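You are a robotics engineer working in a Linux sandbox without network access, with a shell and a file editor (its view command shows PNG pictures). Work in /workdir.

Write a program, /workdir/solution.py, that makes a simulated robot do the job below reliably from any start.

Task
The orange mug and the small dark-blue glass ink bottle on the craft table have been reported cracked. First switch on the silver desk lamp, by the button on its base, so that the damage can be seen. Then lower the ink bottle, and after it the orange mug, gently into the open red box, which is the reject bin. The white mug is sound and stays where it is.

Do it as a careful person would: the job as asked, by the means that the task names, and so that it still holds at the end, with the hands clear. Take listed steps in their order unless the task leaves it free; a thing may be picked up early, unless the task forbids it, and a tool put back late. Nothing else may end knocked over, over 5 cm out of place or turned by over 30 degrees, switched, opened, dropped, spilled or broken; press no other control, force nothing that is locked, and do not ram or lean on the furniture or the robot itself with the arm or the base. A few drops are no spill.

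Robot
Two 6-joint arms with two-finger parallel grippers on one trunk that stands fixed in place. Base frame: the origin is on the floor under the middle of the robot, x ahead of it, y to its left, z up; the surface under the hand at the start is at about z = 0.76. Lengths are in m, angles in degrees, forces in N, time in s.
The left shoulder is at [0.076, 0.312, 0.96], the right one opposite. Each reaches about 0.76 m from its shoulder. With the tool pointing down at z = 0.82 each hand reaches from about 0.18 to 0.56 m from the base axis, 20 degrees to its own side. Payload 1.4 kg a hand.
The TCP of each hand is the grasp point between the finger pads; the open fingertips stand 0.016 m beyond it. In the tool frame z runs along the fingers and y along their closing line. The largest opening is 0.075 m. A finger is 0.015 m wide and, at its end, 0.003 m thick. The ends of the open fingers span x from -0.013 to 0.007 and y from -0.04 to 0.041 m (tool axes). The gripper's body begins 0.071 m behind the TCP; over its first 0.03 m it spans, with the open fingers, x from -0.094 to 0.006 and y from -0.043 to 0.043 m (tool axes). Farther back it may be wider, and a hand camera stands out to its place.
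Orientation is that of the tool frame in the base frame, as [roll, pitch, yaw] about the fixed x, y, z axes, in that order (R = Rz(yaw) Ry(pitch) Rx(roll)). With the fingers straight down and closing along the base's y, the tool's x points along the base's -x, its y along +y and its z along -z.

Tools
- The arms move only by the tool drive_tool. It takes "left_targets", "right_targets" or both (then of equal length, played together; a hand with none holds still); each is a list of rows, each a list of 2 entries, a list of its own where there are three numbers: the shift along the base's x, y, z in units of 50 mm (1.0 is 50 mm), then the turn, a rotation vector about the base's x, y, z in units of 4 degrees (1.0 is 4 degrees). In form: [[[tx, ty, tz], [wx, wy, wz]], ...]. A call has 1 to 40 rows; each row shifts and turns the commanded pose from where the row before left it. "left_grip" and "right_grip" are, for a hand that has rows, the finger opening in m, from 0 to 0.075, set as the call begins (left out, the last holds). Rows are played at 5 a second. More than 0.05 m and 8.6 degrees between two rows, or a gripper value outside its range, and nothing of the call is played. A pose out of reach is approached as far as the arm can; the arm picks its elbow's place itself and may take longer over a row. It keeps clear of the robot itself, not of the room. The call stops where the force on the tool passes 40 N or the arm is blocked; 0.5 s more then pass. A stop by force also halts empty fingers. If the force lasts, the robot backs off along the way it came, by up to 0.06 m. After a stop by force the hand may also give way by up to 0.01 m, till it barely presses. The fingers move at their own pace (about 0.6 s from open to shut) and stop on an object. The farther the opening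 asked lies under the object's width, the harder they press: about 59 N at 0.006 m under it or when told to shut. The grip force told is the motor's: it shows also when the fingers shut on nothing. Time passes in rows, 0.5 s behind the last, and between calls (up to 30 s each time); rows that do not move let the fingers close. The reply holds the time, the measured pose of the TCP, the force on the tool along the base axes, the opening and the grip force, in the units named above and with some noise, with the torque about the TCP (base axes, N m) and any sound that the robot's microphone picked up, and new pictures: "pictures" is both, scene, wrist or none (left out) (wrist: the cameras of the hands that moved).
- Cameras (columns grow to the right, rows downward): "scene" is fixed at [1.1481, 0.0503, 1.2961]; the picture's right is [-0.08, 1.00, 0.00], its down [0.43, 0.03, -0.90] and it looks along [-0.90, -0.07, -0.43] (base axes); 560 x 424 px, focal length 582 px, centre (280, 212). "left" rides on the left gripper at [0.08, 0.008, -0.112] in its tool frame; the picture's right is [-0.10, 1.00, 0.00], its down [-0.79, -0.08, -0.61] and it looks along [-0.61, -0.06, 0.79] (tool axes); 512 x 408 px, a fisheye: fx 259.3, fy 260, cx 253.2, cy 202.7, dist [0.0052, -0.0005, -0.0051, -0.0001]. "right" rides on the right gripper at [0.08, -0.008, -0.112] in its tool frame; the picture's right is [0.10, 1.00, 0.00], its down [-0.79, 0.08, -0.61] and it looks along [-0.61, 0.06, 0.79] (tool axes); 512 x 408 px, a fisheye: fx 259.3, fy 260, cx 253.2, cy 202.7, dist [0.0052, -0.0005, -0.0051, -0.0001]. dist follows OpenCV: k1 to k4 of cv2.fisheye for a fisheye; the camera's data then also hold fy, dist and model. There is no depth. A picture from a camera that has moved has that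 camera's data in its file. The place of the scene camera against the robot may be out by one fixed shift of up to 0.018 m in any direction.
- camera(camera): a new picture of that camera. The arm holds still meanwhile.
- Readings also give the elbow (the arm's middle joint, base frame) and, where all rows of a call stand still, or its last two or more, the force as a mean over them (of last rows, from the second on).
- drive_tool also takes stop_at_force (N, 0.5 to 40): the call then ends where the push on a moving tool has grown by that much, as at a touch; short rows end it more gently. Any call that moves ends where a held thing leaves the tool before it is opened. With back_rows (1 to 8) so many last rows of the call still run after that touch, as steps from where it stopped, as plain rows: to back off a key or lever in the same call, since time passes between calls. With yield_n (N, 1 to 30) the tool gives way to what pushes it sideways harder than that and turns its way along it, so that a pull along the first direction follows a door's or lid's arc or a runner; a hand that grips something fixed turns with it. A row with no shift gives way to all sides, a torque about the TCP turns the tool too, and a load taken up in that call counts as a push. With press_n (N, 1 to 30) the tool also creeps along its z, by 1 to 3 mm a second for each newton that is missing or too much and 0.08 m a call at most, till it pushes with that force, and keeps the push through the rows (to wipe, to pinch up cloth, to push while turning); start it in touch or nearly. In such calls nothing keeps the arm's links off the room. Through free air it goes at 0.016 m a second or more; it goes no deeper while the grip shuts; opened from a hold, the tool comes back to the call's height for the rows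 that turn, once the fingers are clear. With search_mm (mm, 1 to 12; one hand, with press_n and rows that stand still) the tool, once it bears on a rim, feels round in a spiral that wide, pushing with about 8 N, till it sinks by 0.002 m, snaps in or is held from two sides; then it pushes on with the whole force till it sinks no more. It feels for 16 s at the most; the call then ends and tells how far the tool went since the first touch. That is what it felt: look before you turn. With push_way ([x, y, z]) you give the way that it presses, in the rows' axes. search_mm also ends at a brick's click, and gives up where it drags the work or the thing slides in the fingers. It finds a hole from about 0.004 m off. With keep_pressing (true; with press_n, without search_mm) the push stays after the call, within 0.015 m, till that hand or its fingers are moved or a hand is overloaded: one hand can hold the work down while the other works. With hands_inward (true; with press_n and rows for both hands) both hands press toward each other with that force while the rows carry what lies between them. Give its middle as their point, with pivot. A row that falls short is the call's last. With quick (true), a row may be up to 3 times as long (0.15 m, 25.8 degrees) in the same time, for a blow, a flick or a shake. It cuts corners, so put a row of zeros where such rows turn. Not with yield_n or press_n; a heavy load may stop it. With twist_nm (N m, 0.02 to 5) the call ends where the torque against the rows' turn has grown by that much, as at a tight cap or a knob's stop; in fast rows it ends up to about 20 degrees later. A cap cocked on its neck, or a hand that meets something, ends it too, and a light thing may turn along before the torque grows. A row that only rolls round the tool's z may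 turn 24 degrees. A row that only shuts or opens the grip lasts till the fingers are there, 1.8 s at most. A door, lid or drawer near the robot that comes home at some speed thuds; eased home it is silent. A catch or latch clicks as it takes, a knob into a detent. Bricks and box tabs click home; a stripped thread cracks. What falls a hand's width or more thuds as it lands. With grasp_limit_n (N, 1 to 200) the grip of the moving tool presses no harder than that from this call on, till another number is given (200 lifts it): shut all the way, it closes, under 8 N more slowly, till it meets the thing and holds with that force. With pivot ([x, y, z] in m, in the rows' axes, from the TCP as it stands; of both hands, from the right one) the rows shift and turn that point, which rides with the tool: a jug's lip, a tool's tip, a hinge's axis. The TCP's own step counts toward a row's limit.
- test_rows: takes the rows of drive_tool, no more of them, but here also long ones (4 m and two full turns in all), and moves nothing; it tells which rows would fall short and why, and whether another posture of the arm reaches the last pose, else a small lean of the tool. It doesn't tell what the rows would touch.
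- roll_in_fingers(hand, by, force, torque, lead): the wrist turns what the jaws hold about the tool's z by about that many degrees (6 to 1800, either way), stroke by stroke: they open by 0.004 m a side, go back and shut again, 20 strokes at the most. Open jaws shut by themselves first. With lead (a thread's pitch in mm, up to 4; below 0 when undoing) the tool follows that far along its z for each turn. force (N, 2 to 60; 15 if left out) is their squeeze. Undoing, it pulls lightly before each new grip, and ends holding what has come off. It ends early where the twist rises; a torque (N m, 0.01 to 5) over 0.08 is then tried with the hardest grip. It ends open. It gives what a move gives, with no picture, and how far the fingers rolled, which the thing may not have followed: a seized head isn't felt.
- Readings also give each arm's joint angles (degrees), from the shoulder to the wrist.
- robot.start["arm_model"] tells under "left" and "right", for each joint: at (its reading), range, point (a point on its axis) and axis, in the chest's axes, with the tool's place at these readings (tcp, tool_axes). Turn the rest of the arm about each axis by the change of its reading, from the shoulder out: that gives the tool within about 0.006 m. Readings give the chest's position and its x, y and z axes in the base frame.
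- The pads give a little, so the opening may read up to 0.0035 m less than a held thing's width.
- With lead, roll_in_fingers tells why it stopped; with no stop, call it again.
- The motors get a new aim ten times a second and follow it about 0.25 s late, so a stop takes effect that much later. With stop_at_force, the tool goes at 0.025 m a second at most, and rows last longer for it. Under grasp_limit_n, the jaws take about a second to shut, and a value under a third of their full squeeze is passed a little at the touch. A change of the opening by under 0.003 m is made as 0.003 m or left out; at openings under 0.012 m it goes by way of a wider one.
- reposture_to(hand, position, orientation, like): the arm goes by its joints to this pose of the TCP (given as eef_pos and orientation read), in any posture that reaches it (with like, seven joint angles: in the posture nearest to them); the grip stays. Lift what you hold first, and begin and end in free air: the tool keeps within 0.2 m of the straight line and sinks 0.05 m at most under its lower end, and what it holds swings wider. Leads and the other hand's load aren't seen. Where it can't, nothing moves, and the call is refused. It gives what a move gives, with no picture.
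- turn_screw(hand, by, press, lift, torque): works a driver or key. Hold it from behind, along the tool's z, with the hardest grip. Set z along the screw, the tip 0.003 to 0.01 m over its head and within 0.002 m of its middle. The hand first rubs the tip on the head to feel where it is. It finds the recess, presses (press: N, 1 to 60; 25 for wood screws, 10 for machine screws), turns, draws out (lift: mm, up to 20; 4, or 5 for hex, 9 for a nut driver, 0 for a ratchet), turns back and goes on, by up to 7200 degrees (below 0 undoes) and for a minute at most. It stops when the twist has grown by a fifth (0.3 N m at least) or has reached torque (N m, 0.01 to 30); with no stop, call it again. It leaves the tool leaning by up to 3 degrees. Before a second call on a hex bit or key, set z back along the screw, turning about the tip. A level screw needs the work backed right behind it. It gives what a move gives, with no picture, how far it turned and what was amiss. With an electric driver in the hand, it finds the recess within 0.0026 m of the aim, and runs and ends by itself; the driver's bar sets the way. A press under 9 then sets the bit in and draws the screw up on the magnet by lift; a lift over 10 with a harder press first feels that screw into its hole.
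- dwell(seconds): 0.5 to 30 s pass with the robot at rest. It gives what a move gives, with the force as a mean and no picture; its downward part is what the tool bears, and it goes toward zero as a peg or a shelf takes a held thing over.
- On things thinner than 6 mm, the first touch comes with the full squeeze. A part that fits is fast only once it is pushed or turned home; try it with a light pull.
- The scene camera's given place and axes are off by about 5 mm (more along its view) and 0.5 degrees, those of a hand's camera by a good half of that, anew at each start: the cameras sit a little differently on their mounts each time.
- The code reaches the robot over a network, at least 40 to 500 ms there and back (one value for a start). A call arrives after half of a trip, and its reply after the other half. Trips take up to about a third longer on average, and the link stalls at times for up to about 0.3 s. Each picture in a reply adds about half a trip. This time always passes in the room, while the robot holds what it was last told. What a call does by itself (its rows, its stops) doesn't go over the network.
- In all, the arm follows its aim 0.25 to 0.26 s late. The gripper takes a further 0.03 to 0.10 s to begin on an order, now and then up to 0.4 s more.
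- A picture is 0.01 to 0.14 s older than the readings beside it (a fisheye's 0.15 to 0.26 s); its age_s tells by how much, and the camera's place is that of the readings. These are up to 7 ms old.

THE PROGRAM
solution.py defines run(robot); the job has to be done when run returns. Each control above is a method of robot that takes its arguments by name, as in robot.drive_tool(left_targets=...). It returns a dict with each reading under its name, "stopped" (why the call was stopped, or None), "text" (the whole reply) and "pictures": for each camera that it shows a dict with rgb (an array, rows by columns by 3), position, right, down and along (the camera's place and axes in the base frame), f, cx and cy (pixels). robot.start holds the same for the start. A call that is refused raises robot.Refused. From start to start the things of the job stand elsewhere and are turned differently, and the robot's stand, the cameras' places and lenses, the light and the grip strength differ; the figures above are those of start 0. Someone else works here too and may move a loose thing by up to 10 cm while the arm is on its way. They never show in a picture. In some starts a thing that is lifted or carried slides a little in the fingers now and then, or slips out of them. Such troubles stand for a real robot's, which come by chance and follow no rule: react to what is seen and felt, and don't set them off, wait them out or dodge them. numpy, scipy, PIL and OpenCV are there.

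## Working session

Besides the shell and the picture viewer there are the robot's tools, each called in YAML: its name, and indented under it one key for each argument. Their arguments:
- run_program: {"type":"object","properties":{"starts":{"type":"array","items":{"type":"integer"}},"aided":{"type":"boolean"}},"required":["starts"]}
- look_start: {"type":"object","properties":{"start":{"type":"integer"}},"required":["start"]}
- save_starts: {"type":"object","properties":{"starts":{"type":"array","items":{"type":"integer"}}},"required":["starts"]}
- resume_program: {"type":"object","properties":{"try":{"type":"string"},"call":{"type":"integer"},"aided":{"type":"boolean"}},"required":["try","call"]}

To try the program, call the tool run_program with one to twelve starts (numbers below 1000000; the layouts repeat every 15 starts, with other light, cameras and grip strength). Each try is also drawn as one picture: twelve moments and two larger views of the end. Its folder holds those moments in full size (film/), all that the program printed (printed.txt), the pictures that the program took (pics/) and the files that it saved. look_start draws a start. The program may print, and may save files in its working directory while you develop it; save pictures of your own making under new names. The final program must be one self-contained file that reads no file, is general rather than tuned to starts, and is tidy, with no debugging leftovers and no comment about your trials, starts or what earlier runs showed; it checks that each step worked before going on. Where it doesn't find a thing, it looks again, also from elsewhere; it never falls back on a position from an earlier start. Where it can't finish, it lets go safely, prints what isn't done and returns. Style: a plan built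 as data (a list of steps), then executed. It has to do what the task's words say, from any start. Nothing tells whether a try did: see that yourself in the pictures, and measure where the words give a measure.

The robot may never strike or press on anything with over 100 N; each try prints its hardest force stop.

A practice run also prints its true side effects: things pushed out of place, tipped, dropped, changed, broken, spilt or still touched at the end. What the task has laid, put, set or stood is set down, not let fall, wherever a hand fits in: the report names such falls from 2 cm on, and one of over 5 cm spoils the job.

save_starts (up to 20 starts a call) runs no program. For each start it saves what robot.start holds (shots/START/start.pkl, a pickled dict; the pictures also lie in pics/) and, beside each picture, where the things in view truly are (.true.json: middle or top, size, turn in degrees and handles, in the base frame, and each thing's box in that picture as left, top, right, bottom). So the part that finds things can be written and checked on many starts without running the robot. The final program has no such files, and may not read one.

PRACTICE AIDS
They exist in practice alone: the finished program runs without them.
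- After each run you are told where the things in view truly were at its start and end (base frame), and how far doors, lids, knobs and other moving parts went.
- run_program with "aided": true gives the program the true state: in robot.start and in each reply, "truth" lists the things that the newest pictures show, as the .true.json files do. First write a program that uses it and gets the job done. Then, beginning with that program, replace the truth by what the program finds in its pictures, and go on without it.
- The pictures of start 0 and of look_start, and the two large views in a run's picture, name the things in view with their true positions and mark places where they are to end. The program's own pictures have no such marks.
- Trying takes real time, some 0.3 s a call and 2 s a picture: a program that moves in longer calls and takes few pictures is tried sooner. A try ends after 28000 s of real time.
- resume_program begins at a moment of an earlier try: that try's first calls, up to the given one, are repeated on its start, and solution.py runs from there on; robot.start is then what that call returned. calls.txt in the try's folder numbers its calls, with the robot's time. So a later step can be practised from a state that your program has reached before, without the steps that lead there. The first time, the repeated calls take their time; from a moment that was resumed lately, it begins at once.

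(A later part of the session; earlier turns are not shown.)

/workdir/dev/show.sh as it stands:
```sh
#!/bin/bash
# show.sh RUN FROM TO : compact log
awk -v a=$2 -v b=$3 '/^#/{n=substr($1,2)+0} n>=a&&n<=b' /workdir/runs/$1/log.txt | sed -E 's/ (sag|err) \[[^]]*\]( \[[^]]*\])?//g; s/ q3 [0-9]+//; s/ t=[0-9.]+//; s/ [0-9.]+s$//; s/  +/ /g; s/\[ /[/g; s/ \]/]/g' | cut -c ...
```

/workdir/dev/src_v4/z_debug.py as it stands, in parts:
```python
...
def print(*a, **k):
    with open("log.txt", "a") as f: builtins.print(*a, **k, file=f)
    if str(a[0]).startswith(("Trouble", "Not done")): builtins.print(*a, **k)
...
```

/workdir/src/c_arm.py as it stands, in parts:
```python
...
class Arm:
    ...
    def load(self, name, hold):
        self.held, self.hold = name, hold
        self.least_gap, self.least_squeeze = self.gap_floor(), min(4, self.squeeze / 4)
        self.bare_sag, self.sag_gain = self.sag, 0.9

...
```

```bash
cd /workdir && ls runs | tail -8; grep -n "SABOTAGE\|Trouble\|Done\|Not done" runs/029_start302/log.txt | cut -c1-170; echo; grep -n "SABOTAGE\|Trouble\|Done\|Not done" runs/029_start306/log.txt | cut -c1-170
```

```text
028_start309
028_start310
028_start312
028_start313
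029_start302
029_start303
029_start306
029_start307
7:Done: find the things on the table
25:Done: switch on the desk lamp
29:Done: take the left hand clear
68:Done: lower the ink bottle into the red box
87:SABOTAGE fell mug
93:Trouble (lower the orange mug into the red box): the mug slipped out of the fingers
110:Trouble (lower the orange mug into the red box): something is in the way of the right hand
129:Trouble (lower the orange mug into the red box): something is in the way of the right hand
155:Trouble (lower the orange mug into the red box): the mug slipped out of the fingers
183:Trouble (lower the orange mug into the red box): the mug slid in the fingers
210:Trouble (lower the orange mug into the red box): the hand cannot get at the box
213:Trouble (lower the orange mug into the red box): the hand cannot get at the box
220:Trouble (lower the orange mug into the red box): the mug slipped out of the fingers
238:Trouble (lower the orange mug into the red box): something is in the way of the right hand
257:Trouble (lower the orange mug into the red box): something is in the way of the right hand
276:Trouble (lower the orange mug into the red box): something is in the way of the right hand
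295:Trouble (lower the orange mug into the red box): something is in the way of the right hand
296:Not done: lower the orange mug into the red box; take the right hand clear

7:Done: find the things on the table
25:Done: switch on the desk lamp
28:Done: take the left hand clear
71:Done: lower the ink bottle into the red box
90:SABOTAGE fell mug
96:Trouble (lower the orange mug into the red box): the mug slipped out of the fingers
114:Trouble (lower the orange mug into the red box): there is no room for the hand at the mug
134:Trouble (lower the orange mug into the red box): there is no room for the hand at the mug
154:Trouble (lower the orange mug into the red box): there is no room for the hand at the mug
172:Trouble (lower the orange mug into the red box): there is no room for the hand at the mug
190:Trouble (lower the orange mug into the red box): there is no room for the hand at the mug
208:Trouble (lower the orange mug into the red box): there is no room for the hand at the mug
226:Trouble (lower the orange mug into the red box): there is no room for the hand at the mug
244:Trouble (lower the orange mug into the red box): there is no room for the hand at the mug
262:Trouble (lower the orange mug into the red box): there is no room for the hand at the mug
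280:Trouble (lower the orange mug into the red box): there is no room for the hand at the mug
298:Trouble (lower the orange mug into the red box): there is no room for the hand at the mug
299:Not done: lower the orange mug into the red box; take the right hand clear
```

```bash
cd /workdir && dev/show.sh 029_start302 68 165 200 | head -130
```

```text
#68 LOOK r HELD mug [1. -1. 2.] tilt 4/4.0 in tool [22. 36. 72.]
SABOTAGE fell mug
#69 r move<_pick<fetch at [0.443 -0.055 0.933] off [-0.2 0. -0.8] 0.1deg gap 0.0063 sq 52.3 F [3.9, 2.0, -1.6] foot 95.3 
#70 r _pick<fetch<put_in_box at [0.444 -0.054 0.935] gap 0.0123 sq 0.0 F [3.5, 2.5, -1.0] heard: thud
#71 r _pick<fetch<put_in_box at [0.445 -0.053 0.936] gap 0.0 sq 39.2 F [1.6, 2.3, 0.0] 
#73 r report_slip<drive<_d at [0.445 -0.053 0.936] gap 0.0 sq 38.5 F [1.5, 1.1, -1.2] 
#73 r _pick<fetch<put_in_box at [0.445 -0.053 0.936] gap 0.0 sq 38.5 F [1.5, 1.1, -1.2] ?
Trouble (lower the orange mug into the red box): the mug slipped out of the fingers
#74 r move<travel<look_from at [0.231 -0.189 1.051] off [1.2 1.5 1.] 0.3deg gap 0.0747 sq 0.0 F [2.1, 1.3, 0.8] 
#75 LOOK r bottle(3,-2,0) box(2,-2,-0) mug(-5,-12,-90)TILT89.0LIES[329. 6. -24.] TRULYMOVED mug [-88. 42.] 56deg
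 plan [0.348 -0.006 0.801] heading -24 lean 26 room 16
 plan [0.348 -0.006 0.801] heading -24 lean 26 room 16
#76 r move<travel<look_from at [0.303 -0.071 0.891] off [-0.7 0.7 -0.4] 0.4deg gap 0.0747 sq 0.1 F [-0.6, -1.2, 2.7] 
#77 LOOK r bottle(3,-3,0) box(3,-2,-0) mug(-5,-11,-88)TILT89.0LIES[329. 7. -22.]
 plan [0.348 -0.004 0.801] heading -22 lean 26 room 16
 plan [0.348 -0.004 0.801] heading -22 lean 26 room 16
#78 r move<travel<home_in at [0.304 -0.069 0.891] off [-1.2 0.6 -1.] 0.4deg gap 0.0747 sq 0.1 F [-1.2, -2.1, -0.5] 
#79 LOOK r bottle(3,-3,0) box(3,-2,-0) mug(-5,-11,-88)TILT89.0LIES[329. 7. -22.]
 plan [0.348 -0.004 0.801] heading -22 lean 26 room 16
#80 r move<settle<home_in at [0.341 -0.025 0.851] off [0.8 -0.3 0.] 0.3deg gap 0.0747 sq 0.0 F [-2.6, -2.3, 0.5] 
#81 LOOK r box(3,-2,-0) mug(-5,-11,-87)TILT89.0LIES[329. 7. -21.]
 plan [0.349 -0.003 0.801] heading -21 lean 26 room 16
#82 r move<descend<_descend at [0.348 -0.011 0.829] off [2.9 2.3 3.1] 0.7deg gap 0.0747 sq 0.0 F [-1.5, -2.8, 2.7] 
#83 r move<descend<_descend at [0.349 -0.007 0.826] off [0.8 -3.5 25.1] 0.6deg gap 0.075 sq 1.6 F [-9.7, -13.4, 19.6] 
Trouble (lower the orange mug into the red box): something is in the way of the right hand
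#84 r move<rise<_rise at [0.338 -0.037 0.897] off [1.2 1.9 -6.] 0.5deg gap 0.0747 sq 0.0 F [-0.6, 0.9, -1.7] 
#85 r move<rise<_rise at [0.338 -0.041 0.905] off [1.8 2. -4.] 0.1deg gap 0.0747 sq 0.1 F [0.7, 0.1, -2.0] 
#86 r move<travel<look_from at [0.231 -0.188 1.049] off [0.9 2. -1.1] 0.3deg gap 0.0747 sq 0.0 F [1.0, 0.0, -2.7] 
#87 LOOK r bottle(3,-2,0) box(3,-2,-0) mug(-4,-12,-89)TILT89.0LIES[332. 10. -28.] TRULYMOVED mug [2. 4.] -5deg
 plan [0.349 -0.003 0.801] heading -28 lean 26 room 16
 plan [0.349 -0.003 0.801] heading -28 lean 26 room 16
#88 r move<travel<look_from at [0.301 -0.066 0.89] off [-1.2 1. -2.4] 0.6deg gap 0.0747 sq 0.1 F [-0.4, -0.5, 2.4] 
#89 LOOK r bottle(4,-3,-0) box(3,-2,-0) mug(-6,-12,-89)TILT89.0LIES[330. 10. -28.]
 plan [0.348 -0.002 0.801] heading -28 lean 26 room 16
 plan [0.348 -0.002 0.801] heading -28 lean 26 room 16
#90 r move<travel<home_in at [0.302 -0.067 0.893] off [0.2 0.5 0.7] 0.3deg gap 0.0747 sq 0.0 F [-1.8, -0.7, -2.3] 
#91 LOOK r bottle(4,-3,0) box(3,-2,-0) mug(-6,-12,-88)TILT89.0LIES[330. 10. -27.]
 plan [0.348 -0.002 0.801] heading -27 lean 26 room 16
#92 r move<settle<home_in at [0.338 -0.023 0.849] off [0.3 -0.5 -2.1] 0.1deg gap 0.0747 sq 0.0 F [-3.0, -2.8, 0.6] 
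#93 LOOK r box(3,-2,-1) mug(-6,-12,-87)TILT89.0LIES[330. 10. -26.]
 plan [0.348 -0.002 0.801] heading -26 lean 26 room 16
#94 r move<descend<_descend at [0.343 -0.012 0.825] off [-0.1 -0.2 0.5] 0.4deg gap 0.0745 sq 0.1 F [-2.5, -3.6, 1.3] 
#95 r move<descend<_descend at [0.348 -0. 0.817] off [-0.1 1.9 16.5] 1.7deg gap 0.075 sq 1.2 F [-6.3, -8.4, 11.8] 
Trouble (lower the orange mug into the red box): something is in the way of the right hand
#96 r move<rise<_rise at [0.332 -0.036 0.896] off [1.2 0. -4.7] 0.5deg gap 0.0747 sq 0.1 F [0.8, 1.3, -2.4] 
#97 r move<rise<_rise at [0.33 -0.042 0.905] off [0.7 -0.9 -4.1] 0.1deg gap 0.0747 sq 0.1 F [-0.1, -0.2, -2.8] 
#98 r move<travel<look_from at [0.231 -0.19 1.048] off [1.5 -0.4 -1.8] 0.4deg gap 0.0747 sq 0.0 F [0.7, 0.8, -2.3] 
#99 LOOK r bottle(4,-2,0) box(4,-2,-1) mug(-6,-15,-90)TILT89.0LIES[331. 13. -32.] TRULYMOVED mug [1. 6.] -3deg
 plan [0.348 -0.001 0.801] heading -32 lean 26 room 16
 plan [0.348 -0.001 0.801] heading -32 lean 26 room 16
#100 r move<travel<look_from at [0.3 -0.065 0.888] off [1.5 -1.2 -3.5] 0.5deg gap 0.0747 sq 0.2 F [0.5, -0.9, 2.2] 
#101 LOOK r bottle(4,-3,-0) box(4,-2,-1) mug(-7,-14,-89)TILT89.0LIES[330. 14. -31.]
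 plan [0.348 0.001 0.801] heading -31 lean 26 room 16
 plan [0.348 0.001 0.801] heading -31 lean 26 room 16
#102 r move<travel<home_in at [0.299 -0.063 0.89] off [-0.3 -0.3 -2.2] 0.4deg gap 0.0747 sq 0.0 F [1.4, -0.2, -2.7] 
#103 LOOK r bottle(4,-3,-0) box(4,-1,-1) mug(-7,-14,-89)TILT89.0LIES[330. 14. -31.]
 plan [0.347 0.001 0.801] heading -31 lean 26 room 16
#104 r move<settle<home_in at [0.337 -0.017 0.85] off [1. 1.9 -0.6] 0.3deg gap 0.0747 sq 0.0 F [-2.2, -2.6, 0.9] 
#105 LOOK r box(4,-1,-1) mug(-7,-14,-88)TILT89.0LIES[330. 14. -30.]
 plan [0.347 0.001 0.801] heading -30 lean 26 room 16
#106 r move<descend<_descend at [0.342 -0.007 0.823] off [-0.7 0.1 -2.3] 0.2deg gap 0.0747 sq 0.2 F [-0.6, -0.2, 1.4] 
#107 r move<descend<_descend at [0.352 0.006 0.808] off [4.8 4.7 7.4] 1.5deg gap 0.0747 sq 0.0 F [-2.3, -4.3, 2.0] 
#108 r move<settle<take at [0.346 0. 0.8] off [-1.6 -0.7 -0.3] 0.2deg gap 0.0747 sq 0.8 F [0.4, -0.5, 2.0] 
#109 LOOK r box(4,-2,-1) mug(-8,-15,-88)TILT89.0LIES[330. 15. -31.]
#110 r grip<_g<take at [0.347 0. 0.801] gap 0.07 sq 5.7 F [1.5, 1.0, 2.8] 
#111 r move<rise<_rise at [0.34 -0.006 0.809] off [-7.5 -6.5 -11.8] 2.9deg gap 0.0698 sq 4.5 F [1.7, -0.4, -5.2] foot -32.4 
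#113 r report_slip<drive<_d at [0.34 -0.009 0.844] gap 0.0243 sq 0.8 F [-2.7, -2.7, 1.4] 
#114 r report_slip<drive<_d at [0.344 -0.007 0.847] gap 0.0 sq 7.2 F [0.1, -0.9, 0.3] 
#114 r move<rise<_rise at [0.344 -0.007 0.847] off [3.7 -0.8 6.4] 1.3deg gap 0.0 sq 7.2 F [0.1, -0.9, 0.3] ?
Trouble (lower the orange mug into the red box): the mug slipped out of the fingers
#115 r move<rise<_rise at [0.332 -0.026 0.902] off [0.1 1.2 -3.] 0.2deg gap 0.0 sq 7.3 F [0.8, 0.9, -2.2] 
#116 r move<travel<look_from at [0.228 -0.193 1.052] off [-1.8 -2.7 1.8] 0.3deg gap 0.075 sq 0.1 F [-0.5, 1.0, -2.3] 
#117 LOOK r bottle(4,-2,-0) box(4,-2,-1) mug(-6,-16,-90)TILT89.0LIES[333. 13. -33.]
 plan [0.35 -0.001 0.801] heading -33 lean 26 room 16
 plan [0.35 -0.001 0.801] heading -33 lean 26 room 16
#118 r move<travel<look_from at [0.298 -0.063 0.889] off [-1.1 0.4 -2.5] 0.2deg gap 0.075 sq 0.0 F [0.7, -0.3, 2.1] 
#119 LOOK r bottle(4,-3,0) box(4,-2,-1) mug(-7,-15,-88)TILT89.0LIES[332. 14. -31.]
 plan [0.349 0. 0.801] heading -31 lean 26 room 16
 plan [0.349 0. 0.801] heading -31 lean 26 room 16
#120 r move<travel<home_in at [0.299 -0.063 0.893] off [-0.6 0.3 0.8] 0.3deg gap 0.075 sq 0.1 F [0.5, -0.1, -2.9] 
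#121 LOOK r bottle(5,-3,0) box(5,-2,-1) mug(-7,-15,-88)TILT89.0LIES[332. 14. -31.]
 plan [0.349 0. 0.801] heading -31 lean 26 room 16
#122 r move<settle<home_in at [0.338 -0.018 0.852] off [0.3 0.9 0.9] 0.3deg gap 0.075 sq 0.0 F [-3.1, -2.7, 0.2] 
#123 LOOK r box(4,-2,-1) mug(-7,-15,-88)TILT89.0LIES[332. 14. -31.]
 plan [0.349 0. 0.801] heading -31 lean 26 room 16
#124 r move<descend<_descend at [0.343 -0.008 0.827] off [-0.9 0.3 0.3] 0.3deg gap 0.075 sq 0.0 F [-1.7, -2.8, 1.6] 
#125 r move<descend<_descend at [0.349 0.001 0.801] off [0.4 0.5 0.7] 0.2deg gap 0.075 sq 0.1 F [-2.6, -3.0, 1.2] 
#126 LOOK r box(5,-2,-1) mug(-8,-15,-88)TILT89.0LIES[331. 14. -31.]
#127 r grip<_g<take at [0.35 0. 0.801] gap 0.0693 sq 6.7 F [-1.1, -3.2, 1.9] 
#128 r move<rise<_rise at [0.342 -0.007 0.81] off [-7.9 -6.7 -11.2] 2.5deg gap 0.069 sq 4.8 F [0.1, -0.3, -5.5] foot -31.8 
#129 r move<rise<_rise at [0.342 -0.008 0.841] off [0. -1.1 -0.1] 0.2deg gap 0.0683 sq 4.1 F [0.1, -1.3, -4.8] foot -0.7 
#130 r move<rise<_rise at [0.339 -0.01 0.857] off [-3.7 -2.8 -3.9] 1.0deg gap 0.068 sq 3.0 F [1.1, 0.0, -5.0] foot 15.1 
#131 r move<set_down<stand_up at [0.343 -0.013 0.85] off [4.7 -2.5 8.5] 1.8deg gap 0.068 sq 2.8 F [-2.0, -3.6, 4.1] foot 8.0 
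#132 r push<set_down<stand_up at [0.343 -0.016 0.846] gap 0.0678 sq 2.3 F [-0.8, -2.3, 3.0] foot 3.1 
#133 r push<set_down<stand_up at [0.344 -0.017 0.844] gap 0.068 sq 2.2 F [-1.0, -1.5, 3.5] foot 2.0 
#135 r report_slip<drive<_d at [0.345 -0.016 0.845] gap 0.068 sq 1.8 F [0.6, 1.2, 1.2] 
#135 r push<set_down<stand_up at [0.345 -0.016 0.845] gap 0.068 sq 1.8 F [0.6, 1.2, 1.2] foot 2.8 ?
Trouble (lower the orange mug into the red box): the mug slid in the fingers
#136 r move<rise<_rise at [0.338 -0.024 0.94] off [-7. -7.1 -12.5] 3.2deg gap 0.0675 sq 5.4 F [-0.3, 0.9, -5.6] foot 96.0 
#137 r move<rise<_rise at [0.333 -0.028 0.944] off [-4.9 -4. -8.6] 1.9deg gap 0.0675 sq 5.4 F [0.6, -0.2, -4.4] foot 99.0 
#138 LOOK r bottle(4,-3,0) box(5,-2,-1) HELD mug [-22. 7. 2.] tilt 15/144.0 in tool [41. -5. 75.]
#139 r move<rise<_rise at [0.33 -0.03 0.953] off [-2.9 -2.7 -5.4] 1.3deg gap 0.0675 sq 5.2 F [-0.7, -0.3, -5.6] foot 104.6 
 plan [0.356 -0.217 0.849] heading 46 lean 24 room 11
#140 r move<travel<home_in at [0.328 -0.226 0.969] off [0.7 -1.2 0.6] 0.5deg gap 0.067 sq 3.3 F [0.0, 1.0, -4.1] foot 124.4 
#141 LOOK r box(5,-2,0) HELD mug [-10. -30. 4.] tilt 13/163.0 in tool [39. -1. 77.]
 plan [0.34 -0.227 0.849] heading 37 lean 34 room 11
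#142 r move<settle<home_in at [0.335 -0.228 0.941] off [-5.3 -1.2 -3.7] 1.6deg gap 0.067 sq 3.1 F [2.8, -1.1, -1.0] foot 94.1 
#143 r move<settle<home_in at [0.338 -0.227 0.944] off [-1.8 -0.2 -0.4] 0.7deg gap 0.0673 sq 3.6 F [-1.4, 1.1, -4.7] foot 98.1 
#144 LOOK r box(5,-2,0) HELD mug [-17. -32. 5.] tilt 24/161.0 in tool [58. 1. 62.]
 plan [0.346 -0.248 0.847] heading 57 lean 57 room 11
#145 r move<rise<_rise at [0.335 -0.225 0.965] off [-2.9 -0.2 -2.1] 0.8deg gap 0.0673 sq 2.6 F [0.1, 0.0, -5.5] foot 106.7 
#146 r move<travel<home_in at [0.307 -0.235 0.968] off [-4.2 -0.6 -1.5] 0.9deg gap 0.0673 sq 3.1 F [2.8, -0.3, -0.9] foot 110.2 
#147 LOOK r box(5,-2,0) HELD mug [-17. -33. 4.] tilt 26/161.0 in tool [59. 1. 63.]
 plan [0.343 -0.246 0.847] heading 67 lean 59 room 11
#148 r move<travel<home_in at [0.317 -0.257 0.962] off [3. -4.9 -4.9] 2.3deg gap 0.067 sq 2.9 F [-2.7, 2.8, -4.9] foot 116.9 
#149 LOOK r box(6,-3,1) HELD mug [6. -30. 2.] tilt 19/165.0 in tool [75. 2. 44.]
 plan [0.341 -0.246 0.848] heading 58 lean 75 room 10
#150 r move<settle<home_in at [0.34 -0.247 0.941] off [-0.6 -1. -1.8] 1.4deg gap 0.067 sq 3.0 F [1.3, -1.9, -2.1] foot 95.9 
#151 LOOK r box(6,-2,1) HELD mug [-5. -36. 3.] tilt 16/170.0 in tool [80. -0. 25.]
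 plan [0.345 -0.235 0.844] heading -42 lean 90 room -165
#152 r move<rise<_rise at [0.341 -0.25 0.964] off [-0.1 0.2 -0.4] 0.7deg gap 0.067 sq 2.6 F [0.6, 1.4, -4.4] foot 109.9 
#153 r move<travel<home_in at [0.311 -0.251 0.964] off [0.1 0.8 -3.7] 0.9deg gap 0.067 sq 2.7 F [0.9, -3.6, -1.3] foot 110.2 
#154 LOOK r box(6,-2,1) HELD mug [-1. -32. 2.] tilt 16/167.0 in tool [80. -0. 24.]
 plan [0.345 -0.236 0.844] heading -42 lean 90 room -189
Trouble (lower the orange mug into the red box): the hand cannot get at the box
#155 LOOK r box(6,-2,2) HELD mug [2. -32. 1.] tilt 15/167.0 in tool [81. -2. 25.]
 plan [0.35 -0.232 0.845] heading -41 lean 89 room -95
Trouble (lower the orange mug into the red box): the hand cannot get at the box
#156 LOOK r box(5,-3,2) HELD mug [3. -31. -0.] tilt 13/167.0 in tool [81. -2. 26.]
 plan [0.36 -0.234 0.845] heading -41 lean 88 room 1
```

View /workdir/runs/029_start302/film.png

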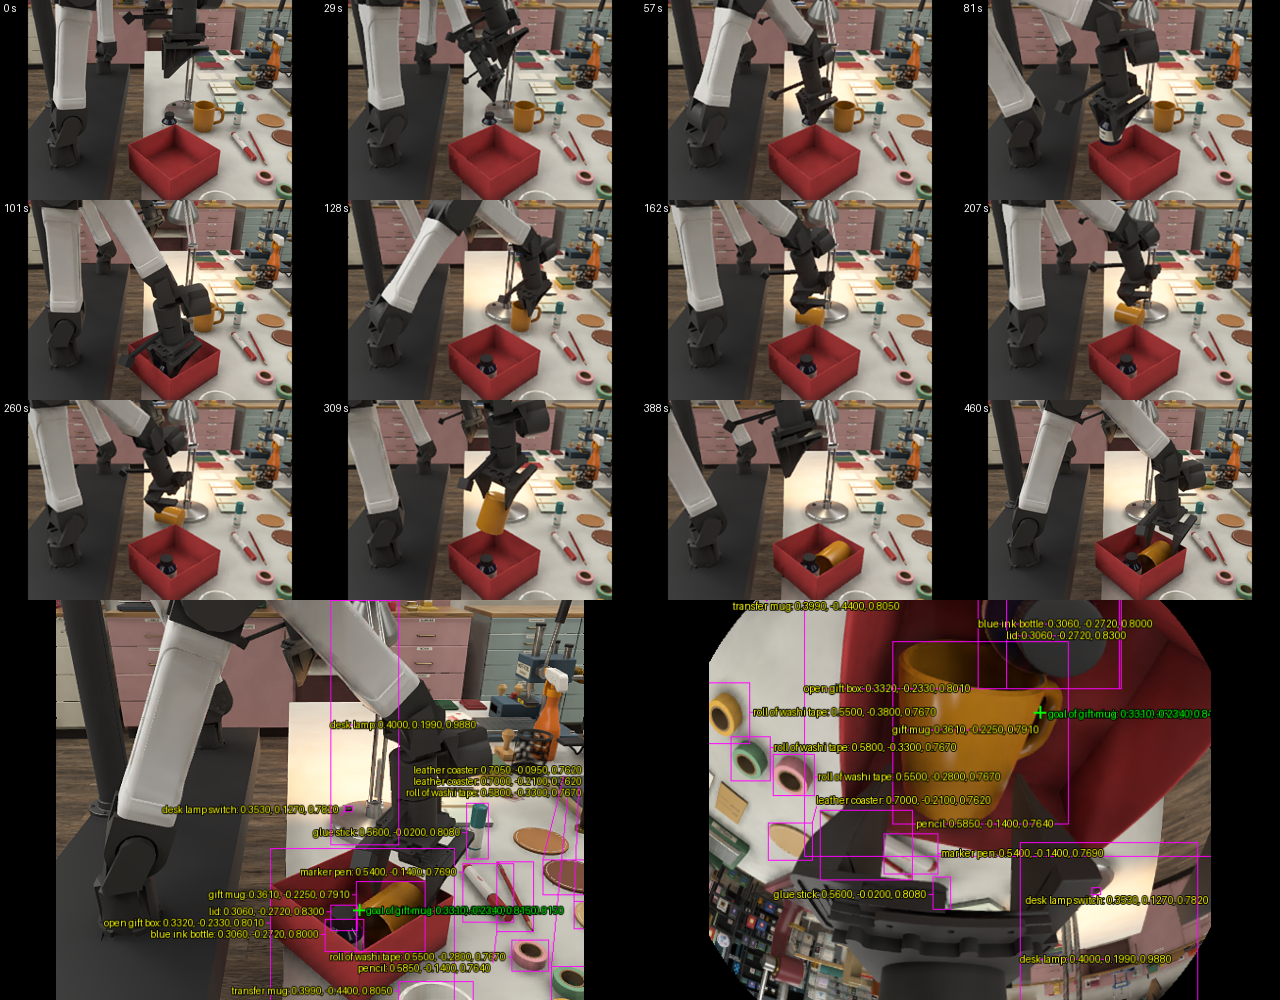

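```bash
cd /workdir && dev/show.sh 029_start306 72 86 170 | tail -22; echo ------; dev/show.sh 029_start303 28 46 190
```

```text
#73 r _pick<fetch<put_in_box at [0.506 -0.082 0.903] gap 0.0 sq 41.4 F [1.0, 0.4, -0.7] 
#75 r report_slip<drive<_d at [0.506 -0.082 0.903] gap 0.0 sq 41.7 F [0.8, 0.4, -0.3] 
#75 r _pick<fetch<put_in_box at [0.506 -0.082 0.903] gap 0.0 sq 41.7 F [0.8, 0.4, -0.3] ?
Trouble (lower the orange mug into the red box): the mug slipped out of the fingers
#76 r move<travel<look_from at [0.237 -0.183 1.07] off [7.1 6.5 20.1] 1.3deg gap 0.0745 sq 0.1 F [3.1, 1.0, 1.9] 
#77 LOOK r bottle(6,-8,-0) box(6,-8,1) mug(-7,5,89)TILT89.0LIES[559. -8. 36.] TRULYMOVED mug [67. 30.] -50deg
 plan [0.574 0.003 0.798] heading 36 lean 34 room -4
 plan [0.574 0.003 0.798] heading 36 lean 34 room -4
#78 r move<travel<look_from at [0.238 -0.175 1.081] off [87.9 55.6 67.6] 34.6deg gap 0.0745 sq 0.1 F [-1.4, -1.6, -2.2] hand out of reach right hand out of reach, approac
#79 r move<travel<look_from at [0.539 -0.016 0.903] off [-1. 1. 4.3] 0.2deg gap 0.0745 sq 0.0 F [-6.6, -3.3, -0.5] 
#80 LOOK r box(6,-8,1) mug(-5,7,90)TILT89.0LIES[561. -6. 37.]
 plan [0.577 0.006 0.798] heading 37 lean 36 room -4
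 plan [0.577 0.006 0.798] heading 37 lean 36 room -4
#81 r move<travel<home_in at [0.539 -0.013 0.893] off [-2.9 1.6 -4.9] 0.9deg gap 0.0745 sq 0.1 F [3.9, 1.7, 0.3] 
#82 LOOK r mug(-5,8,90)TILT89.0LIES[561. -5. 37.]
 plan [0.577 0.007 0.798] heading 37 lean 36 room -4
#83 r move<settle<home_in at [0.578 0.007 0.858] off [0.9 0.6 5.1] 0.7deg gap 0.0745 sq 0.1 F [-7.4, -3.7, -0.2] 
#84 r move<settle<home_in at [0.576 0.008 0.857] off [-0.3 1.3 4.1] 0.6deg gap 0.0745 sq 0.2 F [-6.3, -4.6, 0.2] 
#85 r move<settle<home_in at [0.578 0.008 0.855] off [1. 1.4 2.2] 0.2deg gap 0.0745 sq 0.2 F [-4.6, -2.3, 0.1] 
#86 LOOK r mug(-5,8,90)TILT89.0LIES[561. -5. 37.]
 plan [0.577 0.006 0.798] heading 37 lean 36 room -4
Trouble (lower the orange mug into the red box): there is no room for the hand at the mug
------
#28 r move<settle<home_in at [0.37 0.059 0.853] off [0.1 2. 0.7] 0.5deg gap 0.075 sq 0.0 F [-3.0, -4.2, 0.0] 
#29 LOOK r bottle(4,1,0) mug(4,3,-1)
 plan [0.37 0.056 0.792] heading 52 lean 18 room 20
#30 r move<descend<_descend at [0.369 0.057 0.821] off [-0.8 -0.5 -1.4] 0.4deg gap 0.075 sq 0.0 F [0.3, -0.4, 0.3] 
#31 r move<descend<_descend at [0.369 0.056 0.793] off [-1.5 -0.9 0.8] 0.4deg gap 0.075 sq 0.0 F [0.9, 0.9, 1.7] 
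#32 LOOK r bottle(4,2,-0) mug(4,3,-1)
#33 r grip<_g<take at [0.367 0.055 0.79] gap 0.051 sq 18.5 F [-1.9, -2.1, 3.1] 
#34 r move<rise<_rise at [0.363 0.051 0.801] off [-4.1 -4.1 -9.4] 2.0deg gap 0.051 sq 18.7 F [-0.1, -0.3, -3.4] foot 9.4 
#35 r move<rise<_rise at [0.364 0.05 0.832] off [0.4 -0.3 1.2] 0.2deg gap 0.051 sq 18.8 F [0.0, -0.2, -3.6] foot 40.1 
#36 r move<rise<_rise at [0.363 0.05 0.851] off [-0.3 -0.3 0.3] 0.1deg gap 0.051 sq 18.1 F [0.1, 0.5, -3.1] foot 59.3 
#38 r report_slip<drive<_d at [0.365 0.052 0.885] gap 0.0 sq 4.6 F [-0.7, -1.8, 0.0] 
#38 r move<rise<_rise at [0.365 0.052 0.885] off [1.5 1.6 -16.6] 0.9deg gap 0.0 sq 4.6 F [-0.7, -1.8, 0.0] ?
Trouble (lower the ink bottle into the red box): the bottle slipped out of the fingers
#39 r move<rise<_rise at [0.365 0.051 0.907] off [0.1 -1.2 -3.5] 0.5deg gap 0.0 sq 4.6 F [0.1, 0.2, -2.8] 
#40 r move<travel<look_from at [0.229 -0.191 1.053] off [-0.7 -0.8 2.6] 0.5deg gap 0.0749 sq 0.0 F [0.6, 2.4, -0.1] 
#41 LOOK r box(5,2,0) TRULYMOVED bottle [-94. -197.] -45deg
#42 r move<travel<look_from at [0.331 -0.079 1.03] off [1.2 1.4 0.2] 0.2deg gap 0.0749 sq 0.0 F [-0.2, -0.7, 0.5] 
#43 LOOK r box(6,1,1) mug(4,4,3)
#44 r move<travel<look_from at [0.31 -0.197 0.98] off [-2.5 -1.6 0.5] 0.6deg gap 0.0749 sq 0.1 F [2.7, 1.5, 1.5] 
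#45 LOOK r box(7,1,1)
#46 r move<travel<look_from at [0.331 -0.189 0.979] off [0. -1.3 -0.7] 0.5deg gap 0.0749 sq 0.0 F [-2.6, -0.8, -2.5] 
```

```bash
cd /workdir && for d in runs/*/; do f=$d/log.txt; [ -f $f ] || f=$d/printed.txt; if grep -q "bottle slipped\|bottle slid" $f 2>/dev/null && ! grep -q "SABOTAGE.*bottle" $f; then echo $d $(grep -c "bottle slipped\|bottle slid" $f); fi; done
```

```text
runs/012_start9/ 1
runs/014_start203/ 1
runs/014_start208/ 2
runs/024_start320/ 2
runs/029_start303/ 1
```

```bash
cd /workdir && for r in 012_start9 014_start203 014_start208 024_start320; do f=runs/$r/log.txt; [ -f $f ] || f=runs/$r/printed.txt; echo "== $r"; grep -n -B5 -A5 "bottle slipped\|bottle slid" $f | sed -E 's/ (sag|err) \[[^]]*\]( \[[^]]*\])?//g; s/ q3 [0-9]+//; s/  +/ /g' | cut -c1-210 | head -26; done
```

```text
== 012_start9
35-#28 t=38.7 r move<descend<take at [0.369 0.005 0.824] off [-0.7 -1.2 0.4] gap 0.075 F [0.1, -0.1, 1.6] 
36-#29 t=40.7 r move<descend<take at [0.368 0.005 0.792] off [-0.6 -0.6 -1.1] gap 0.075 F [0.3, 0.2, 1.8] 
37-#30 LOOK r bottle(4,-1,-0) box(5,-1,1) 0.2s
38-#31 t=43.9 r grip<_g<take at [0.368 0.003 0.789] gap 0.051 F [-0.3, -1.1, 1.4] 
39-#32 t=46.4 r move<rise<take at [0.369 0.002 0.867] off [ 0.6 -1. -32.3] gap 0.0269 F [-0.4, -0.1, -2.2] stopped in row 9 (right hand): the held thing left the tool; the commanded 
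40:Trouble (lower the ink bottle into the red box): the bottle slipped out of the fingers
41-#33 t=48.6 r move<rise<recover at [0.369 0.002 0.908] off [ 0. -0.7 -2.1] gap 0.0 F [-0.5, -0.8, -1.8] 
42-#34 t=51.8 r move<travel<lookout at [ 0.23 -0.192 1.053] off [ 0.2 -2.2 2.6] gap 0.0 F [0.1, 0.4, -1.7] 
43-#35 LOOK r box(6,-0,1) mug(4,1,0) TRULYMOVED bottle [-63. -23.] 23deg 0.2s
44-#36 t=54.5 r move<travel<lookout at [ 0.33 -0.076 1.029] off [ 0.1 3.9 -0.9] gap 0.0 F [-1.7, -2.3, -1.7] 
45-#37 LOOK r bottle(-22,-20,0)TILT91.0 box(6,-0,1) mug(4,1,0) 0.2s
== 014_start203
39-#31 t=56.5 r move<descend<take at [0.374 0.056 0.822] off [-1.3 -0.6 -1. ] gap 0.075 F [0.6, -0.3, 1.6] 
40-#32 t=58.6 r move<descend<take at [0.373 0.054 0.793] off [-1.3 -1.3 0.3] gap 0.075 F [-1.1, -0.6, 0.7] 
41-#33 LOOK r bottle[376. 60. -2.] box[ 388. -114. 28.] mug[495. 82. 4.] 0.2s
42-#34 t=62.6 r grip<_g<take at [0.372 0.055 0.79 ] gap 0.0508 F [-2.3, -2.3, 1.0] 
43-#35 t=66.0 r move<rise<take at [0.371 0.053 0.884] off [ -1.5 -1.8 -16.5] gap 0.027 F [-6.8, -8.0, -3.7] stopped in row 11 (right hand): the held thing left the tool; the commanded
44:Trouble (lower the ink bottle into the red box): the bottle slipped out of the fingers
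45-#36 t=68.2 r move<rise<recover at [0.372 0.053 0.909] off [ 1.3 -0.3 -1.4] gap 0.0 F [-3.9, -4.7, -0.4] 
46-#37 t=73.1 r move<travel<lookout at [ 0.233 -0.191 1.055] off [ 3.4 -0.6 5.1] gap 0.0 F [0.9, 2.4, 1.1] 
47-#38 LOOK r bottle[370. 59. -1.] box[ 388. -114. 28.] mug[494. 82. 4.] 0.1s
48- plan [0.37 0.053 0.793] heading 82 lean 10 room 23 0.0s
49-#39 t=78.8 r move<travel<home_in at [0.344 0.027 0.904] off [0.5 3.7 5.4] gap 0.075 F [-3.4, -3.3, -1.3] 
== 014_start208
36-#28 t=41.6 r move<descend<take at [0.37 0.011 0.824] off [ 0.2 -0.6 0.6] gap 0.075 F [-0.2, -0.6, 1.2] 
37-#29 t=43.6 r move<descend<take at [0.369 0.01 0.795] off [ 0.3 -0.4 1.5] gap 0.075 F [-0.2, 0.5, 2.4] 
38-#30 LOOK r bottle[374. 10. -5.] box[ 416. -164. -18.] 0.1s
39-#31 t=47.4 r grip<_g<take at [0.368 0.009 0.792] gap 0.0513 F [0.1, -0.1, 2.6] 
40-#32 t=50.5 r move<rise<take at [0.369 0.007 0.87 ] off [ 1. -1.3 -31.4] gap 0.026 F [-3.2, -2.7, -1.6] stopped in row 9 (right hand): the held thing left the tool; the commanded 
41:Trouble (lower the ink bottle into the red box): the bottle slipped out of the fingers
42-#33 t=52.5 r move<rise<recover at [0.369 0.007 0.908] off [ 0.1 -0.6 -2.2] gap 0.0 F [0.5, 0.7, -2.6] 
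43-#34 t=56.0 r move<travel<lookout at [ 0.231 -0.19 1.053] off [1.4 0.4 3.1] gap 0.0 F [1.7, 2.3, 1.4] 
44-#35 LOOK r bottle[373. 8. -2.] box[ 417. -164. -18.] mug[470. 3. 8.] 0.1s
45- plan [0.368 0.009 0.793] heading -4 lean 10 room 10 0.0s
46-#36 t=59.7 r move<travel<home_in at [ 0.336 -0.018 0.897] off [-3.6 1.7 -1.5] gap 0.0747 F [-2.9, -3.1, -1.2] 
--
53-#41 t=66.8 r move<descend<take at [0.365 0.008 0.82 ] off [-1.6 -0.1 -1.2] gap 0.0747 F [-0.1, 0.5, 1.7] 
54-#42 t=68.7 r move<descend<take at [0.368 0.007 0.792] off [ 1.1 -0.7 0.1] gap 0.0747 F [-0.2, 0.3, 0.9] 
55-#43 LOOK r bottle[374. 8. -5.] box[ 418. -163. -18.] 0.2s
56-#44 t=72.1 r grip<_g<take at [0.367 0.006 0.79 ] gap 0.0513 F [-2.6, -1.8, 0.7] 
57-#45 t=76.2 r move<rise<take at [0.368 0.006 0.892] off [ 0.2 0.6 -8. ] gap 0.0159 F [-1.0, 0.0, 1.2] stopped in row 11 (right hand): the held thing left the tool; the commanded heard: thud, thud, thud, thud
58:Trouble (lower the ink bottle into the red box): the bottle slipped out of the fingers
59-#46 t=77.9 r move<rise<recover at [0.367 0.005 0.909] off [-0.6 -0.8 -1.1] gap 0.0 F [0.0, 0.7, -2.0] 
60-#47 t=81.2 r move<travel<lookout at [ 0.231 -0.19 1.051] off [0.7 0.1 1. ] gap 0.0 F [-0.3, 1.0, -1.1] 
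61-#48 LOOK r box[ 418. -163. -18.] mug[469. 5. 8.] 0.1s
62-#49 t=84.0 r move<travel<lookout at [ 0.33 -0.08 1.029] off [-0.2 0.2 -0.9] gap 0.0 F [-2.1, -2.4, -1.7] 
63-#50 LOOK r box[ 418. -163. -17.] mug[469. 5. 8.] 0.1s
== 024_start320
43-#33 LOOK r bottle(3,5,0) box(1,4,0) 0.3s
44-#34 t=56.4 r grip<_g<take at [ 0.32 -0.04 0.79] gap 0.0515 sq 16.1 F [2.3, 1.9, 0.4] 
45-#36 t=59.9 r report_slip<drive<_d at [ 0.32 -0.042 0.847] gap 0.0305 sq 16.1 F [1.5, 1.4, -0.4] 
46-#37 t=61.3 r report_slip<drive<_d at [ 0.32 -0.042 0.847] gap 0.0305 sq 15.7 F [0.9, 1.9, 0.0] 
47-#37 t=61.3 r move<rise<lift at [ 0.32 -0.042 0.847] off [ 0.3 -1.5 -52.9] 0.4deg gap 0.0305 sq 15.7 F [0.9, 1.9, 0.0] foot 56.9 ?
48:Trouble (lower the ink bottle into the red box): the bottle slid in the fingers
49-#39 t=65.4 r report_slip<drive<_d at [ 0.32 -0.041 0.901] gap 0.0 sq 28.4 F [-0.8, 0.5, -1.4] 
50-#39 t=65.4 r move<rise<lift at [ 0.32 -0.041 0.901] off [-0.3 0.3 1. ] 0.3deg gap 0.0 sq 28.4 F [-0.8, 0.5, -1.4] ?
51:Trouble (lower the ink bottle into the red box): the bottle slipped out of the fingers
52-#40 t=70.2 r move<travel<look_from at [ 0.229 -0.191 1.053] off [-1.4 -1.1 3.1] 0.4deg gap 0.0745 sq 0.1 F [-1.2, 0.1, -1.9] 
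53-#41 LOOK r box(1,8,-1) mug(3,5,0) TRULYMOVED box [ 0. -4.] 2deg TRULYMOVED bottle [-76. -32.] 5deg 0.3s
54-#42 t=73.2 r move<travel<look_from at [ 0.331 -0.079 1.029] off [ 1. 0.8 -1.3] 0.3deg gap 0.0745 sq 0.1 F [-1.8, -2.9, -1.4] 
55-#43 LOOK r box(2,7,-1) mug(3,6,0) 0.1s
56-#44 t=75.9 r move<travel<look_from at [ 0.258 -0.195 0.978] off [-2.6 -0.8 -1.6] 0.6deg gap 0.0745 sq 0.1 F [1.2, 2.3, 1.9] 
```

```bash
cd /workdir && for f in runs/*/log.txt; do if grep -q "SABOTAGE \(slack\|drop\) bottle" $f; then echo "$(dirname $f | cut -c6-) $(grep -m1 'SABOTAGE \(slack\|drop\) bottle' $f | cut -c10-) | $(grep -A14 -m1 'SABOTAGE \(slack\|drop\) bottle' $f | grep -m1 'LOOK' | grep -o 'bottle([^ ]*\|TRULYMOVED bottle \[[^]]*\]' | tr '\n' ' ')"; fi; done; grep -h "lid" runs/029_start307/*.txt | head -5; ls runs/029_start307
```

```text
016_start300 drop bottle tilt [-27.  35.   0.] height 0.008 | TRULYMOVED bottle [-34. -33.] 
016_start301 drop bottle tilt [-44.   1.   0.] height 0.008 | TRULYMOVED bottle [-44. 324.] 
016_start302 drop bottle tilt [-43.   7.   0.] height 0.008 | bottle(3,-0,-0) TRULYMOVED bottle [ 7. -8.] 
016_start303 drop bottle tilt [-28.  34.   0.] height 0.008 | TRULYMOVED bottle [-25. -20.] 
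016_start304 drop bottle tilt [15. 41.  0.] height 0.008 | TRULYMOVED bottle [-22. -19.] 
016_start305 drop bottle tilt [15. 41.  0.] height 0.008 | bottle(0,6,0) TRULYMOVED bottle [-24.  10.] 
025_start300 slack bottle at 0.107 | 
025_start301 slack bottle at 0.110 | 
025_start302 slack bottle at 0.039 | 
025_start303 slack bottle at 0.058 | 
026_start300 slack bottle at 0.110 | TRULYMOVED bottle [-219.  -65.] 
026_start301 slack bottle at 0.060 | bottle(6,-5,0)TILT91.0LIES[ TRULYMOVED bottle [-54. -35.] 
026_start302 slack bottle at 0.040 | bottle(4,-1,0) TRULYMOVED bottle [-4. -1.] 
026_start303 slack bottle at 0.060 | bottle(1,0,0)TILT91.0LIES[ TRULYMOVED bottle [-46. -44.] 
026_start304 slack bottle at 0.042 | bottle(4,-5,0)TILT91.0LIES[ TRULYMOVED bottle [-33. -57.] 
026_start305 slack bottle at 0.040 | bottle(3,5,0) TRULYMOVED bottle [-7. -4.] 
026_start306 slack bottle at 0.039 | bottle(4,-8,-0)TILT91.0LIES[ TRULYMOVED bottle [-63. -23.] 
026_start307 slack bottle at 0.059 | TRULYMOVED bottle [-9. -1.] 
calls.txt
film
film.png
log.txt
look004.pkl
look006.pkl
look008.pkl
look010.pkl
look012.pkl
look014.pkl
look025.pkl
look027.pkl
look030.pkl
look036.pkl
look038.pkl
look041.pkl
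look045.pkl
look054.pkl
look056.pkl
look058.pkl
look064.pkl
look071.pkl
look078.pkl
look080.pkl
look082.pkl
look084.pkl
look086.pkl
look090.pkl
look100.pkl
look103.pkl
look106.pkl
look110.pkl
look119.pkl
pics
printed.txt
solution.py
```

```bash
cd /workdir && ls shots | head -50 | tr '\n' ' '; python3 - <<'E'
import json,glob
f=sorted(glob.glob('shots/*/pics/*right.true.json'))
for p in f[:3]:
    d=json.load(open(p)); d=d if isinstance(d,list) else d.get('things',d)
    for t in d:
        if 'bottle' in t['name'] or t['name']=='lid' or 'table' in t['name']: print(p[6:9],t)
E
```

```text
0 1 10 11 12 13 14 15 16 17 18 19 2 22 23 3 38 4 5 6 7 9 0/p {'name': 'blue ink bottle', 'centre': [0.42, 0.06, 0.794], 'size': [0.052, 0.052, 0.068], 'yaw': -90.0, 'tilt': 0, 'foot_top_z': [0.76, 0.828], 'box': [479, 163, 514, 210]}
0/p {'name': 'lid', 'centre': [0.42, 0.06, 0.823], 'size': [0.032, 0.032, 0.016], 'yaw': -90.0, 'tilt': 0, 'foot_top_z': [0.815, 0.831], 'box': [500, 192, 520, 218]}
1/p {'name': 'blue ink bottle', 'centre': [0.37, 0.01, 0.794], 'size': [0.052, 0.052, 0.068], 'yaw': -90.0, 'tilt': 0, 'foot_top_z': [0.76, 0.828], 'box': [293, 150, 329, 190]}
1/p {'name': 'lid', 'centre': [0.37, 0.01, 0.823], 'size': [0.032, 0.032, 0.016], 'yaw': -90.0, 'tilt': 0, 'foot_top_z': [0.815, 0.831], 'box': [304, 172, 322, 195]}
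10/ {'name': 'blue ink bottle', 'centre': [0.37, 0.06, 0.794], 'size': [0.052, 0.052, 0.068], 'yaw': -90.0, 'tilt': 0, 'foot_top_z': [0.76, 0.828], 'box': [491, 143, 533, 194]}
10/ {'name': 'lid', 'centre': [0.37, 0.06, 0.823], 'size': [0.032, 0.032, 0.016], 'yaw': -90.0, 'tilt': 0, 'foot_top_z': [0.815, 0.831], 'box': [518, 171, 540, 200]}
```

```bash
cd /workdir && for r in 026_start300 026_start301 026_start304 026_start306 026_start302; do echo "== $r"; grep -B5 -A9 -m1 "SABOTAGE slack bottle" runs/$r/log.txt | sed -E 's/ (sag|err) \[[^]]*\]( \[[^]]*\])?//g; s/ q3 [0-9]+//; s/  +/ /g; s/ F \[[^]]*\]//' | cut -c1-150 | grep -v "descend\|travel"; grep -B12 -m1 "SABOTAGE slack bottle" runs/$r/log.txt | grep plan | tail -1; done
```

```text
== 026_start300
#31 t=46.0 r grip<_g<take at [0.422 0.053 0.788] gap 0.0515 sq 16.7 
#32 t=47.9 r move<rise<_rise at [0.42 0.052 0.803] off [-1.8 -1.8 -5.8] 1.2deg gap 0.0515 sq 16.9 foot 13.6 
#33 t=49.7 r move<rise<_rise at [0.419 0.05 0.827] off [-0.6 -1.2 -1.5] 0.1deg gap 0.0515 sq 16.9 foot 37.8 
#34 t=51.5 r move<rise<_rise at [0.419 0.052 0.848] off [-0.1 1.3 -0. ] 0.1deg gap 0.0515 sq 17.2 foot 59.4 
#35 t=54.0 r move<rise<_rise at [0.41 0.041 0.899] off [1.4 0.1 0.2] 0.3deg gap 0.051 sq 17.2 foot 109.8 
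SABOTAGE slack bottle at 0.110
#36 t=55.7 r _rise<lift<_lift at [0.41 0.041 0.897] gap 0.055 sq 0.0 heard: thud, thud
#37 t=60.3 r _rise<lift<_lift at [0.409 0.041 0.897] gap 0.0 sq 30.5 heard: thud
#39 t=62.4 r report_slip<drive<_d at [0.409 0.041 0.897] gap 0.0 sq 30.2 
#39 t=62.4 r _rise<lift<_lift at [0.409 0.041 0.897] gap 0.0 sq 30.2 ?
Trouble (lower the ink bottle into the red box): the bottle slipped out of the fingers
#40 t=64.0 r move<rise<_rise at [0.403 0.035 0.906] off [ 0.9 1.1 -3.8] 0.1deg gap 0.0 sq 31.1 
#42 LOOK r box(8,-4,1) TRULYMOVED bottle [-219. -65.] 210deg 0.1s
      plan [0.421 0.056 0.793] heading -4 lean 14 room 20 0.0s
== 026_start301
#31 LOOK r bottle(7,-5,-0) box(9,-5,-0) 0.2s
#32 t=46.0 r grip<_g<take at [ 0.368 -0.001 0.789] gap 0.0512 sq 17.1 
#33 t=47.8 r move<rise<_rise at [ 0.366 -0.004 0.803] off [-2.4 -3. -5.7] 1.4deg gap 0.0512 sq 16.9 foot 13.4 
#34 t=49.5 r move<rise<_rise at [ 0.366 -0.005 0.827] off [-0.2 -1.1 -1.9] 0.1deg gap 0.0512 sq 16.6 foot 37.2 
#35 t=51.3 r move<rise<_rise at [ 0.365 -0.005 0.849] off [-0.7 -0.1 0.5] 0.2deg gap 0.0512 sq 16.9 foot 59.6 
SABOTAGE slack bottle at 0.060
#36 t=52.1 r _rise<pick_up<take at [ 0.367 -0.003 0.853] gap 0.0552 sq 0.1 
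#37 t=56.8 r _rise<pick_up<take at [ 0.367 -0.003 0.855] gap 0.0 sq 28.5 
#39 t=58.8 r report_slip<drive<_d at [ 0.368 -0.003 0.855] gap 0.0 sq 28.1 
#39 t=58.8 r _rise<pick_up<take at [ 0.368 -0.003 0.855] gap 0.0 sq 28.1 ?
Trouble (lower the ink bottle into the red box): the bottle slipped out of the fingers
#40 t=61.1 r move<rise<_rise at [ 0.368 -0.004 0.908] off [ 0.7 -1.1 -2.1] 0.7deg gap 0.0 sq 28.4 
#42 LOOK r bottle(6,-5,0)TILT91.0LIES[ 322. -30. -129.] box(10,-5,0) TRULYMOVED bottle [-54. -35.] 51deg 0.3s
 plan [ 0.325 -0.025 0.785] heading 51 lean 10 room 38 0.0s
      plan [0.372 0.001 0.792] heading 36 lean 18 room 23 0.0s
== 026_start304
#30 LOOK r bottle(7,-3,0) box(9,-4,1) 0.2s
#31 t=57.7 r grip<_g<take at [0.422 0.051 0.788] gap 0.0513 sq 16.0 
#32 t=60.5 r move<rise<_rise at [0.42 0.047 0.801] off [-2. -3.5 -7.2] 1.5deg gap 0.0513 sq 16.7 foot 12.0 
#33 t=63.6 r move<rise<_rise at [0.42 0.047 0.83 ] off [ 0.4 -0.3 1.6] 0.4deg gap 0.0513 sq 16.0 foot 41.0 
SABOTAGE slack bottle at 0.042
#34 t=65.2 r _rise<pick_up<take at [0.421 0.047 0.832] gap 0.0552 sq 0.1 
#35 t=70.2 r _rise<pick_up<take at [0.422 0.048 0.835] gap 0.0 sq 22.3 
#37 t=72.9 r report_slip<drive<_d at [0.422 0.049 0.835] gap 0.0 sq 23.1 
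#37 t=72.9 r _rise<pick_up<take at [0.422 0.049 0.835] gap 0.0 sq 23.1 ?
Trouble (lower the ink bottle into the red box): the bottle slipped out of the fingers
#38 t=75.9 r move<rise<_rise at [0.421 0.048 0.902] off [-0.3 -1.3 -8. ] 0.8deg gap 0.0 sq 23.0 
#40 LOOK r bottle(4,-5,0)TILT91.0LIES[ 391. -2. -136.] box(9,-3,1) TRULYMOVED bottle [-33. -57.] 48deg 0.3s
 plan [0.395 0.002 0.785] heading 44 lean 10 room 16 0.0s
      plan [0.421 0.054 0.792] heading 36 lean 18 room 23 0.0s
== 026_start306
#30 LOOK r bottle(7,-8,-0) box(5,-8,0) 0.2s
#31 t=50.0 r grip<_g<take at [ 0.42 -0.053 0.788] gap 0.0514 sq 16.5 
#32 t=51.9 r move<rise<_rise at [ 0.417 -0.055 0.802] off [-2.7 -2.2 -6.7] 1.2deg gap 0.0514 sq 16.3 foot 12.6 
#33 t=53.8 r move<rise<_rise at [ 0.416 -0.055 0.827] off [-0.4 -0.6 -1.2] 0.0deg gap 0.0514 sq 16.4 foot 38.1 
SABOTAGE slack bottle at 0.039
#34 t=55.0 r _rise<pick_up<take at [ 0.417 -0.055 0.829] gap 0.0554 sq 0.1 
#35 t=59.8 r _rise<pick_up<take at [ 0.42 -0.053 0.834] gap 0.0 sq 0.0 
#37 t=62.0 r report_slip<drive<_d at [ 0.42 -0.053 0.834] gap 0.0 sq 0.1 
#37 t=62.0 r _rise<pick_up<take at [ 0.42 -0.053 0.834] gap 0.0 sq 0.1 ?
Trouble (lower the ink bottle into the red box): the bottle slipped out of the fingers
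#38 t=65.0 r move<rise<_rise at [ 0.42 -0.053 0.906] off [-0.1 -0.9 -3.6] 0.5deg gap 0.0 sq 0.2 
#40 LOOK r bottle(4,-8,-0)TILT91.0LIES[ 361. -71. -125.] box(6,-8,0) mug(7,-7,12) TRULYMOVED bottle [-63. -23.] 54deg 0.3s
 plan [ 0.364 -0.067 0.785] heading 55 lean 10 room 38 0.0s
      plan [ 0.422 -0.051  0.792] heading 34 lean 18 room 22 0.0s
== 026_start302
#31 LOOK r bottle(3,-1,-0) box(-0,-2,-1) 0.2s
#32 t=64.9 r grip<_g<take at [ 0.317 -0.043 0.791] gap 0.05 sq 16.2 
#33 t=67.3 r move<rise<_rise at [ 0.314 -0.047 0.807] off [-2.4 -3.6 -3.6] 0.8deg gap 0.05 sq 15.6 foot 16.0 
#34 t=69.7 r move<rise<_rise at [ 0.315 -0.047 0.831] off [0.4 0.2 0. ] 0.0deg gap 0.05 sq 15.7 foot 39.6 
SABOTAGE slack bottle at 0.040
#35 t=71.4 r _rise<pick_up<take at [ 0.317 -0.045 0.834] gap 0.054 sq 0.1 
#36 t=75.4 r _rise<pick_up<take at [ 0.316 -0.045 0.835] gap 0.0307 sq 16.4 
#38 t=78.3 r report_slip<drive<_d at [ 0.316 -0.044 0.835] gap 0.0307 sq 15.5 
#38 t=78.3 r _rise<pick_up<take at [ 0.316 -0.044 0.835] gap 0.0307 sq 15.5 foot 44.5 ?
#39 t=80.4 r push<set_down<pick_up at [ 0.315 -0.046 0.834] gap 0.0307 sq 15.5 foot 43.2 
#40 t=82.8 r push<set_down<pick_up at [ 0.316 -0.045 0.835] gap 0.0307 sq 15.9 foot 43.9 
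 TRUE before release box [ 314. -239. 760.] tilt 0.0 mug [440. -20. 760.] tilt 0.0 bottle [316. -41. 760.] tilt 0.0
#42 t=86.1 r grip<_g<set_down at [ 0.316 -0.045 0.835] gap 0.0428 sq 0.0 
 TRUE after box [ 314. -239. 760.] tilt 0.0 mug [440. -20. 760.] tilt 0.0 bottle [316. -41. 760.] tilt 0.0
      plan [ 0.318 -0.043  0.793] heading 16 lean 14 room 21 0.0s
```

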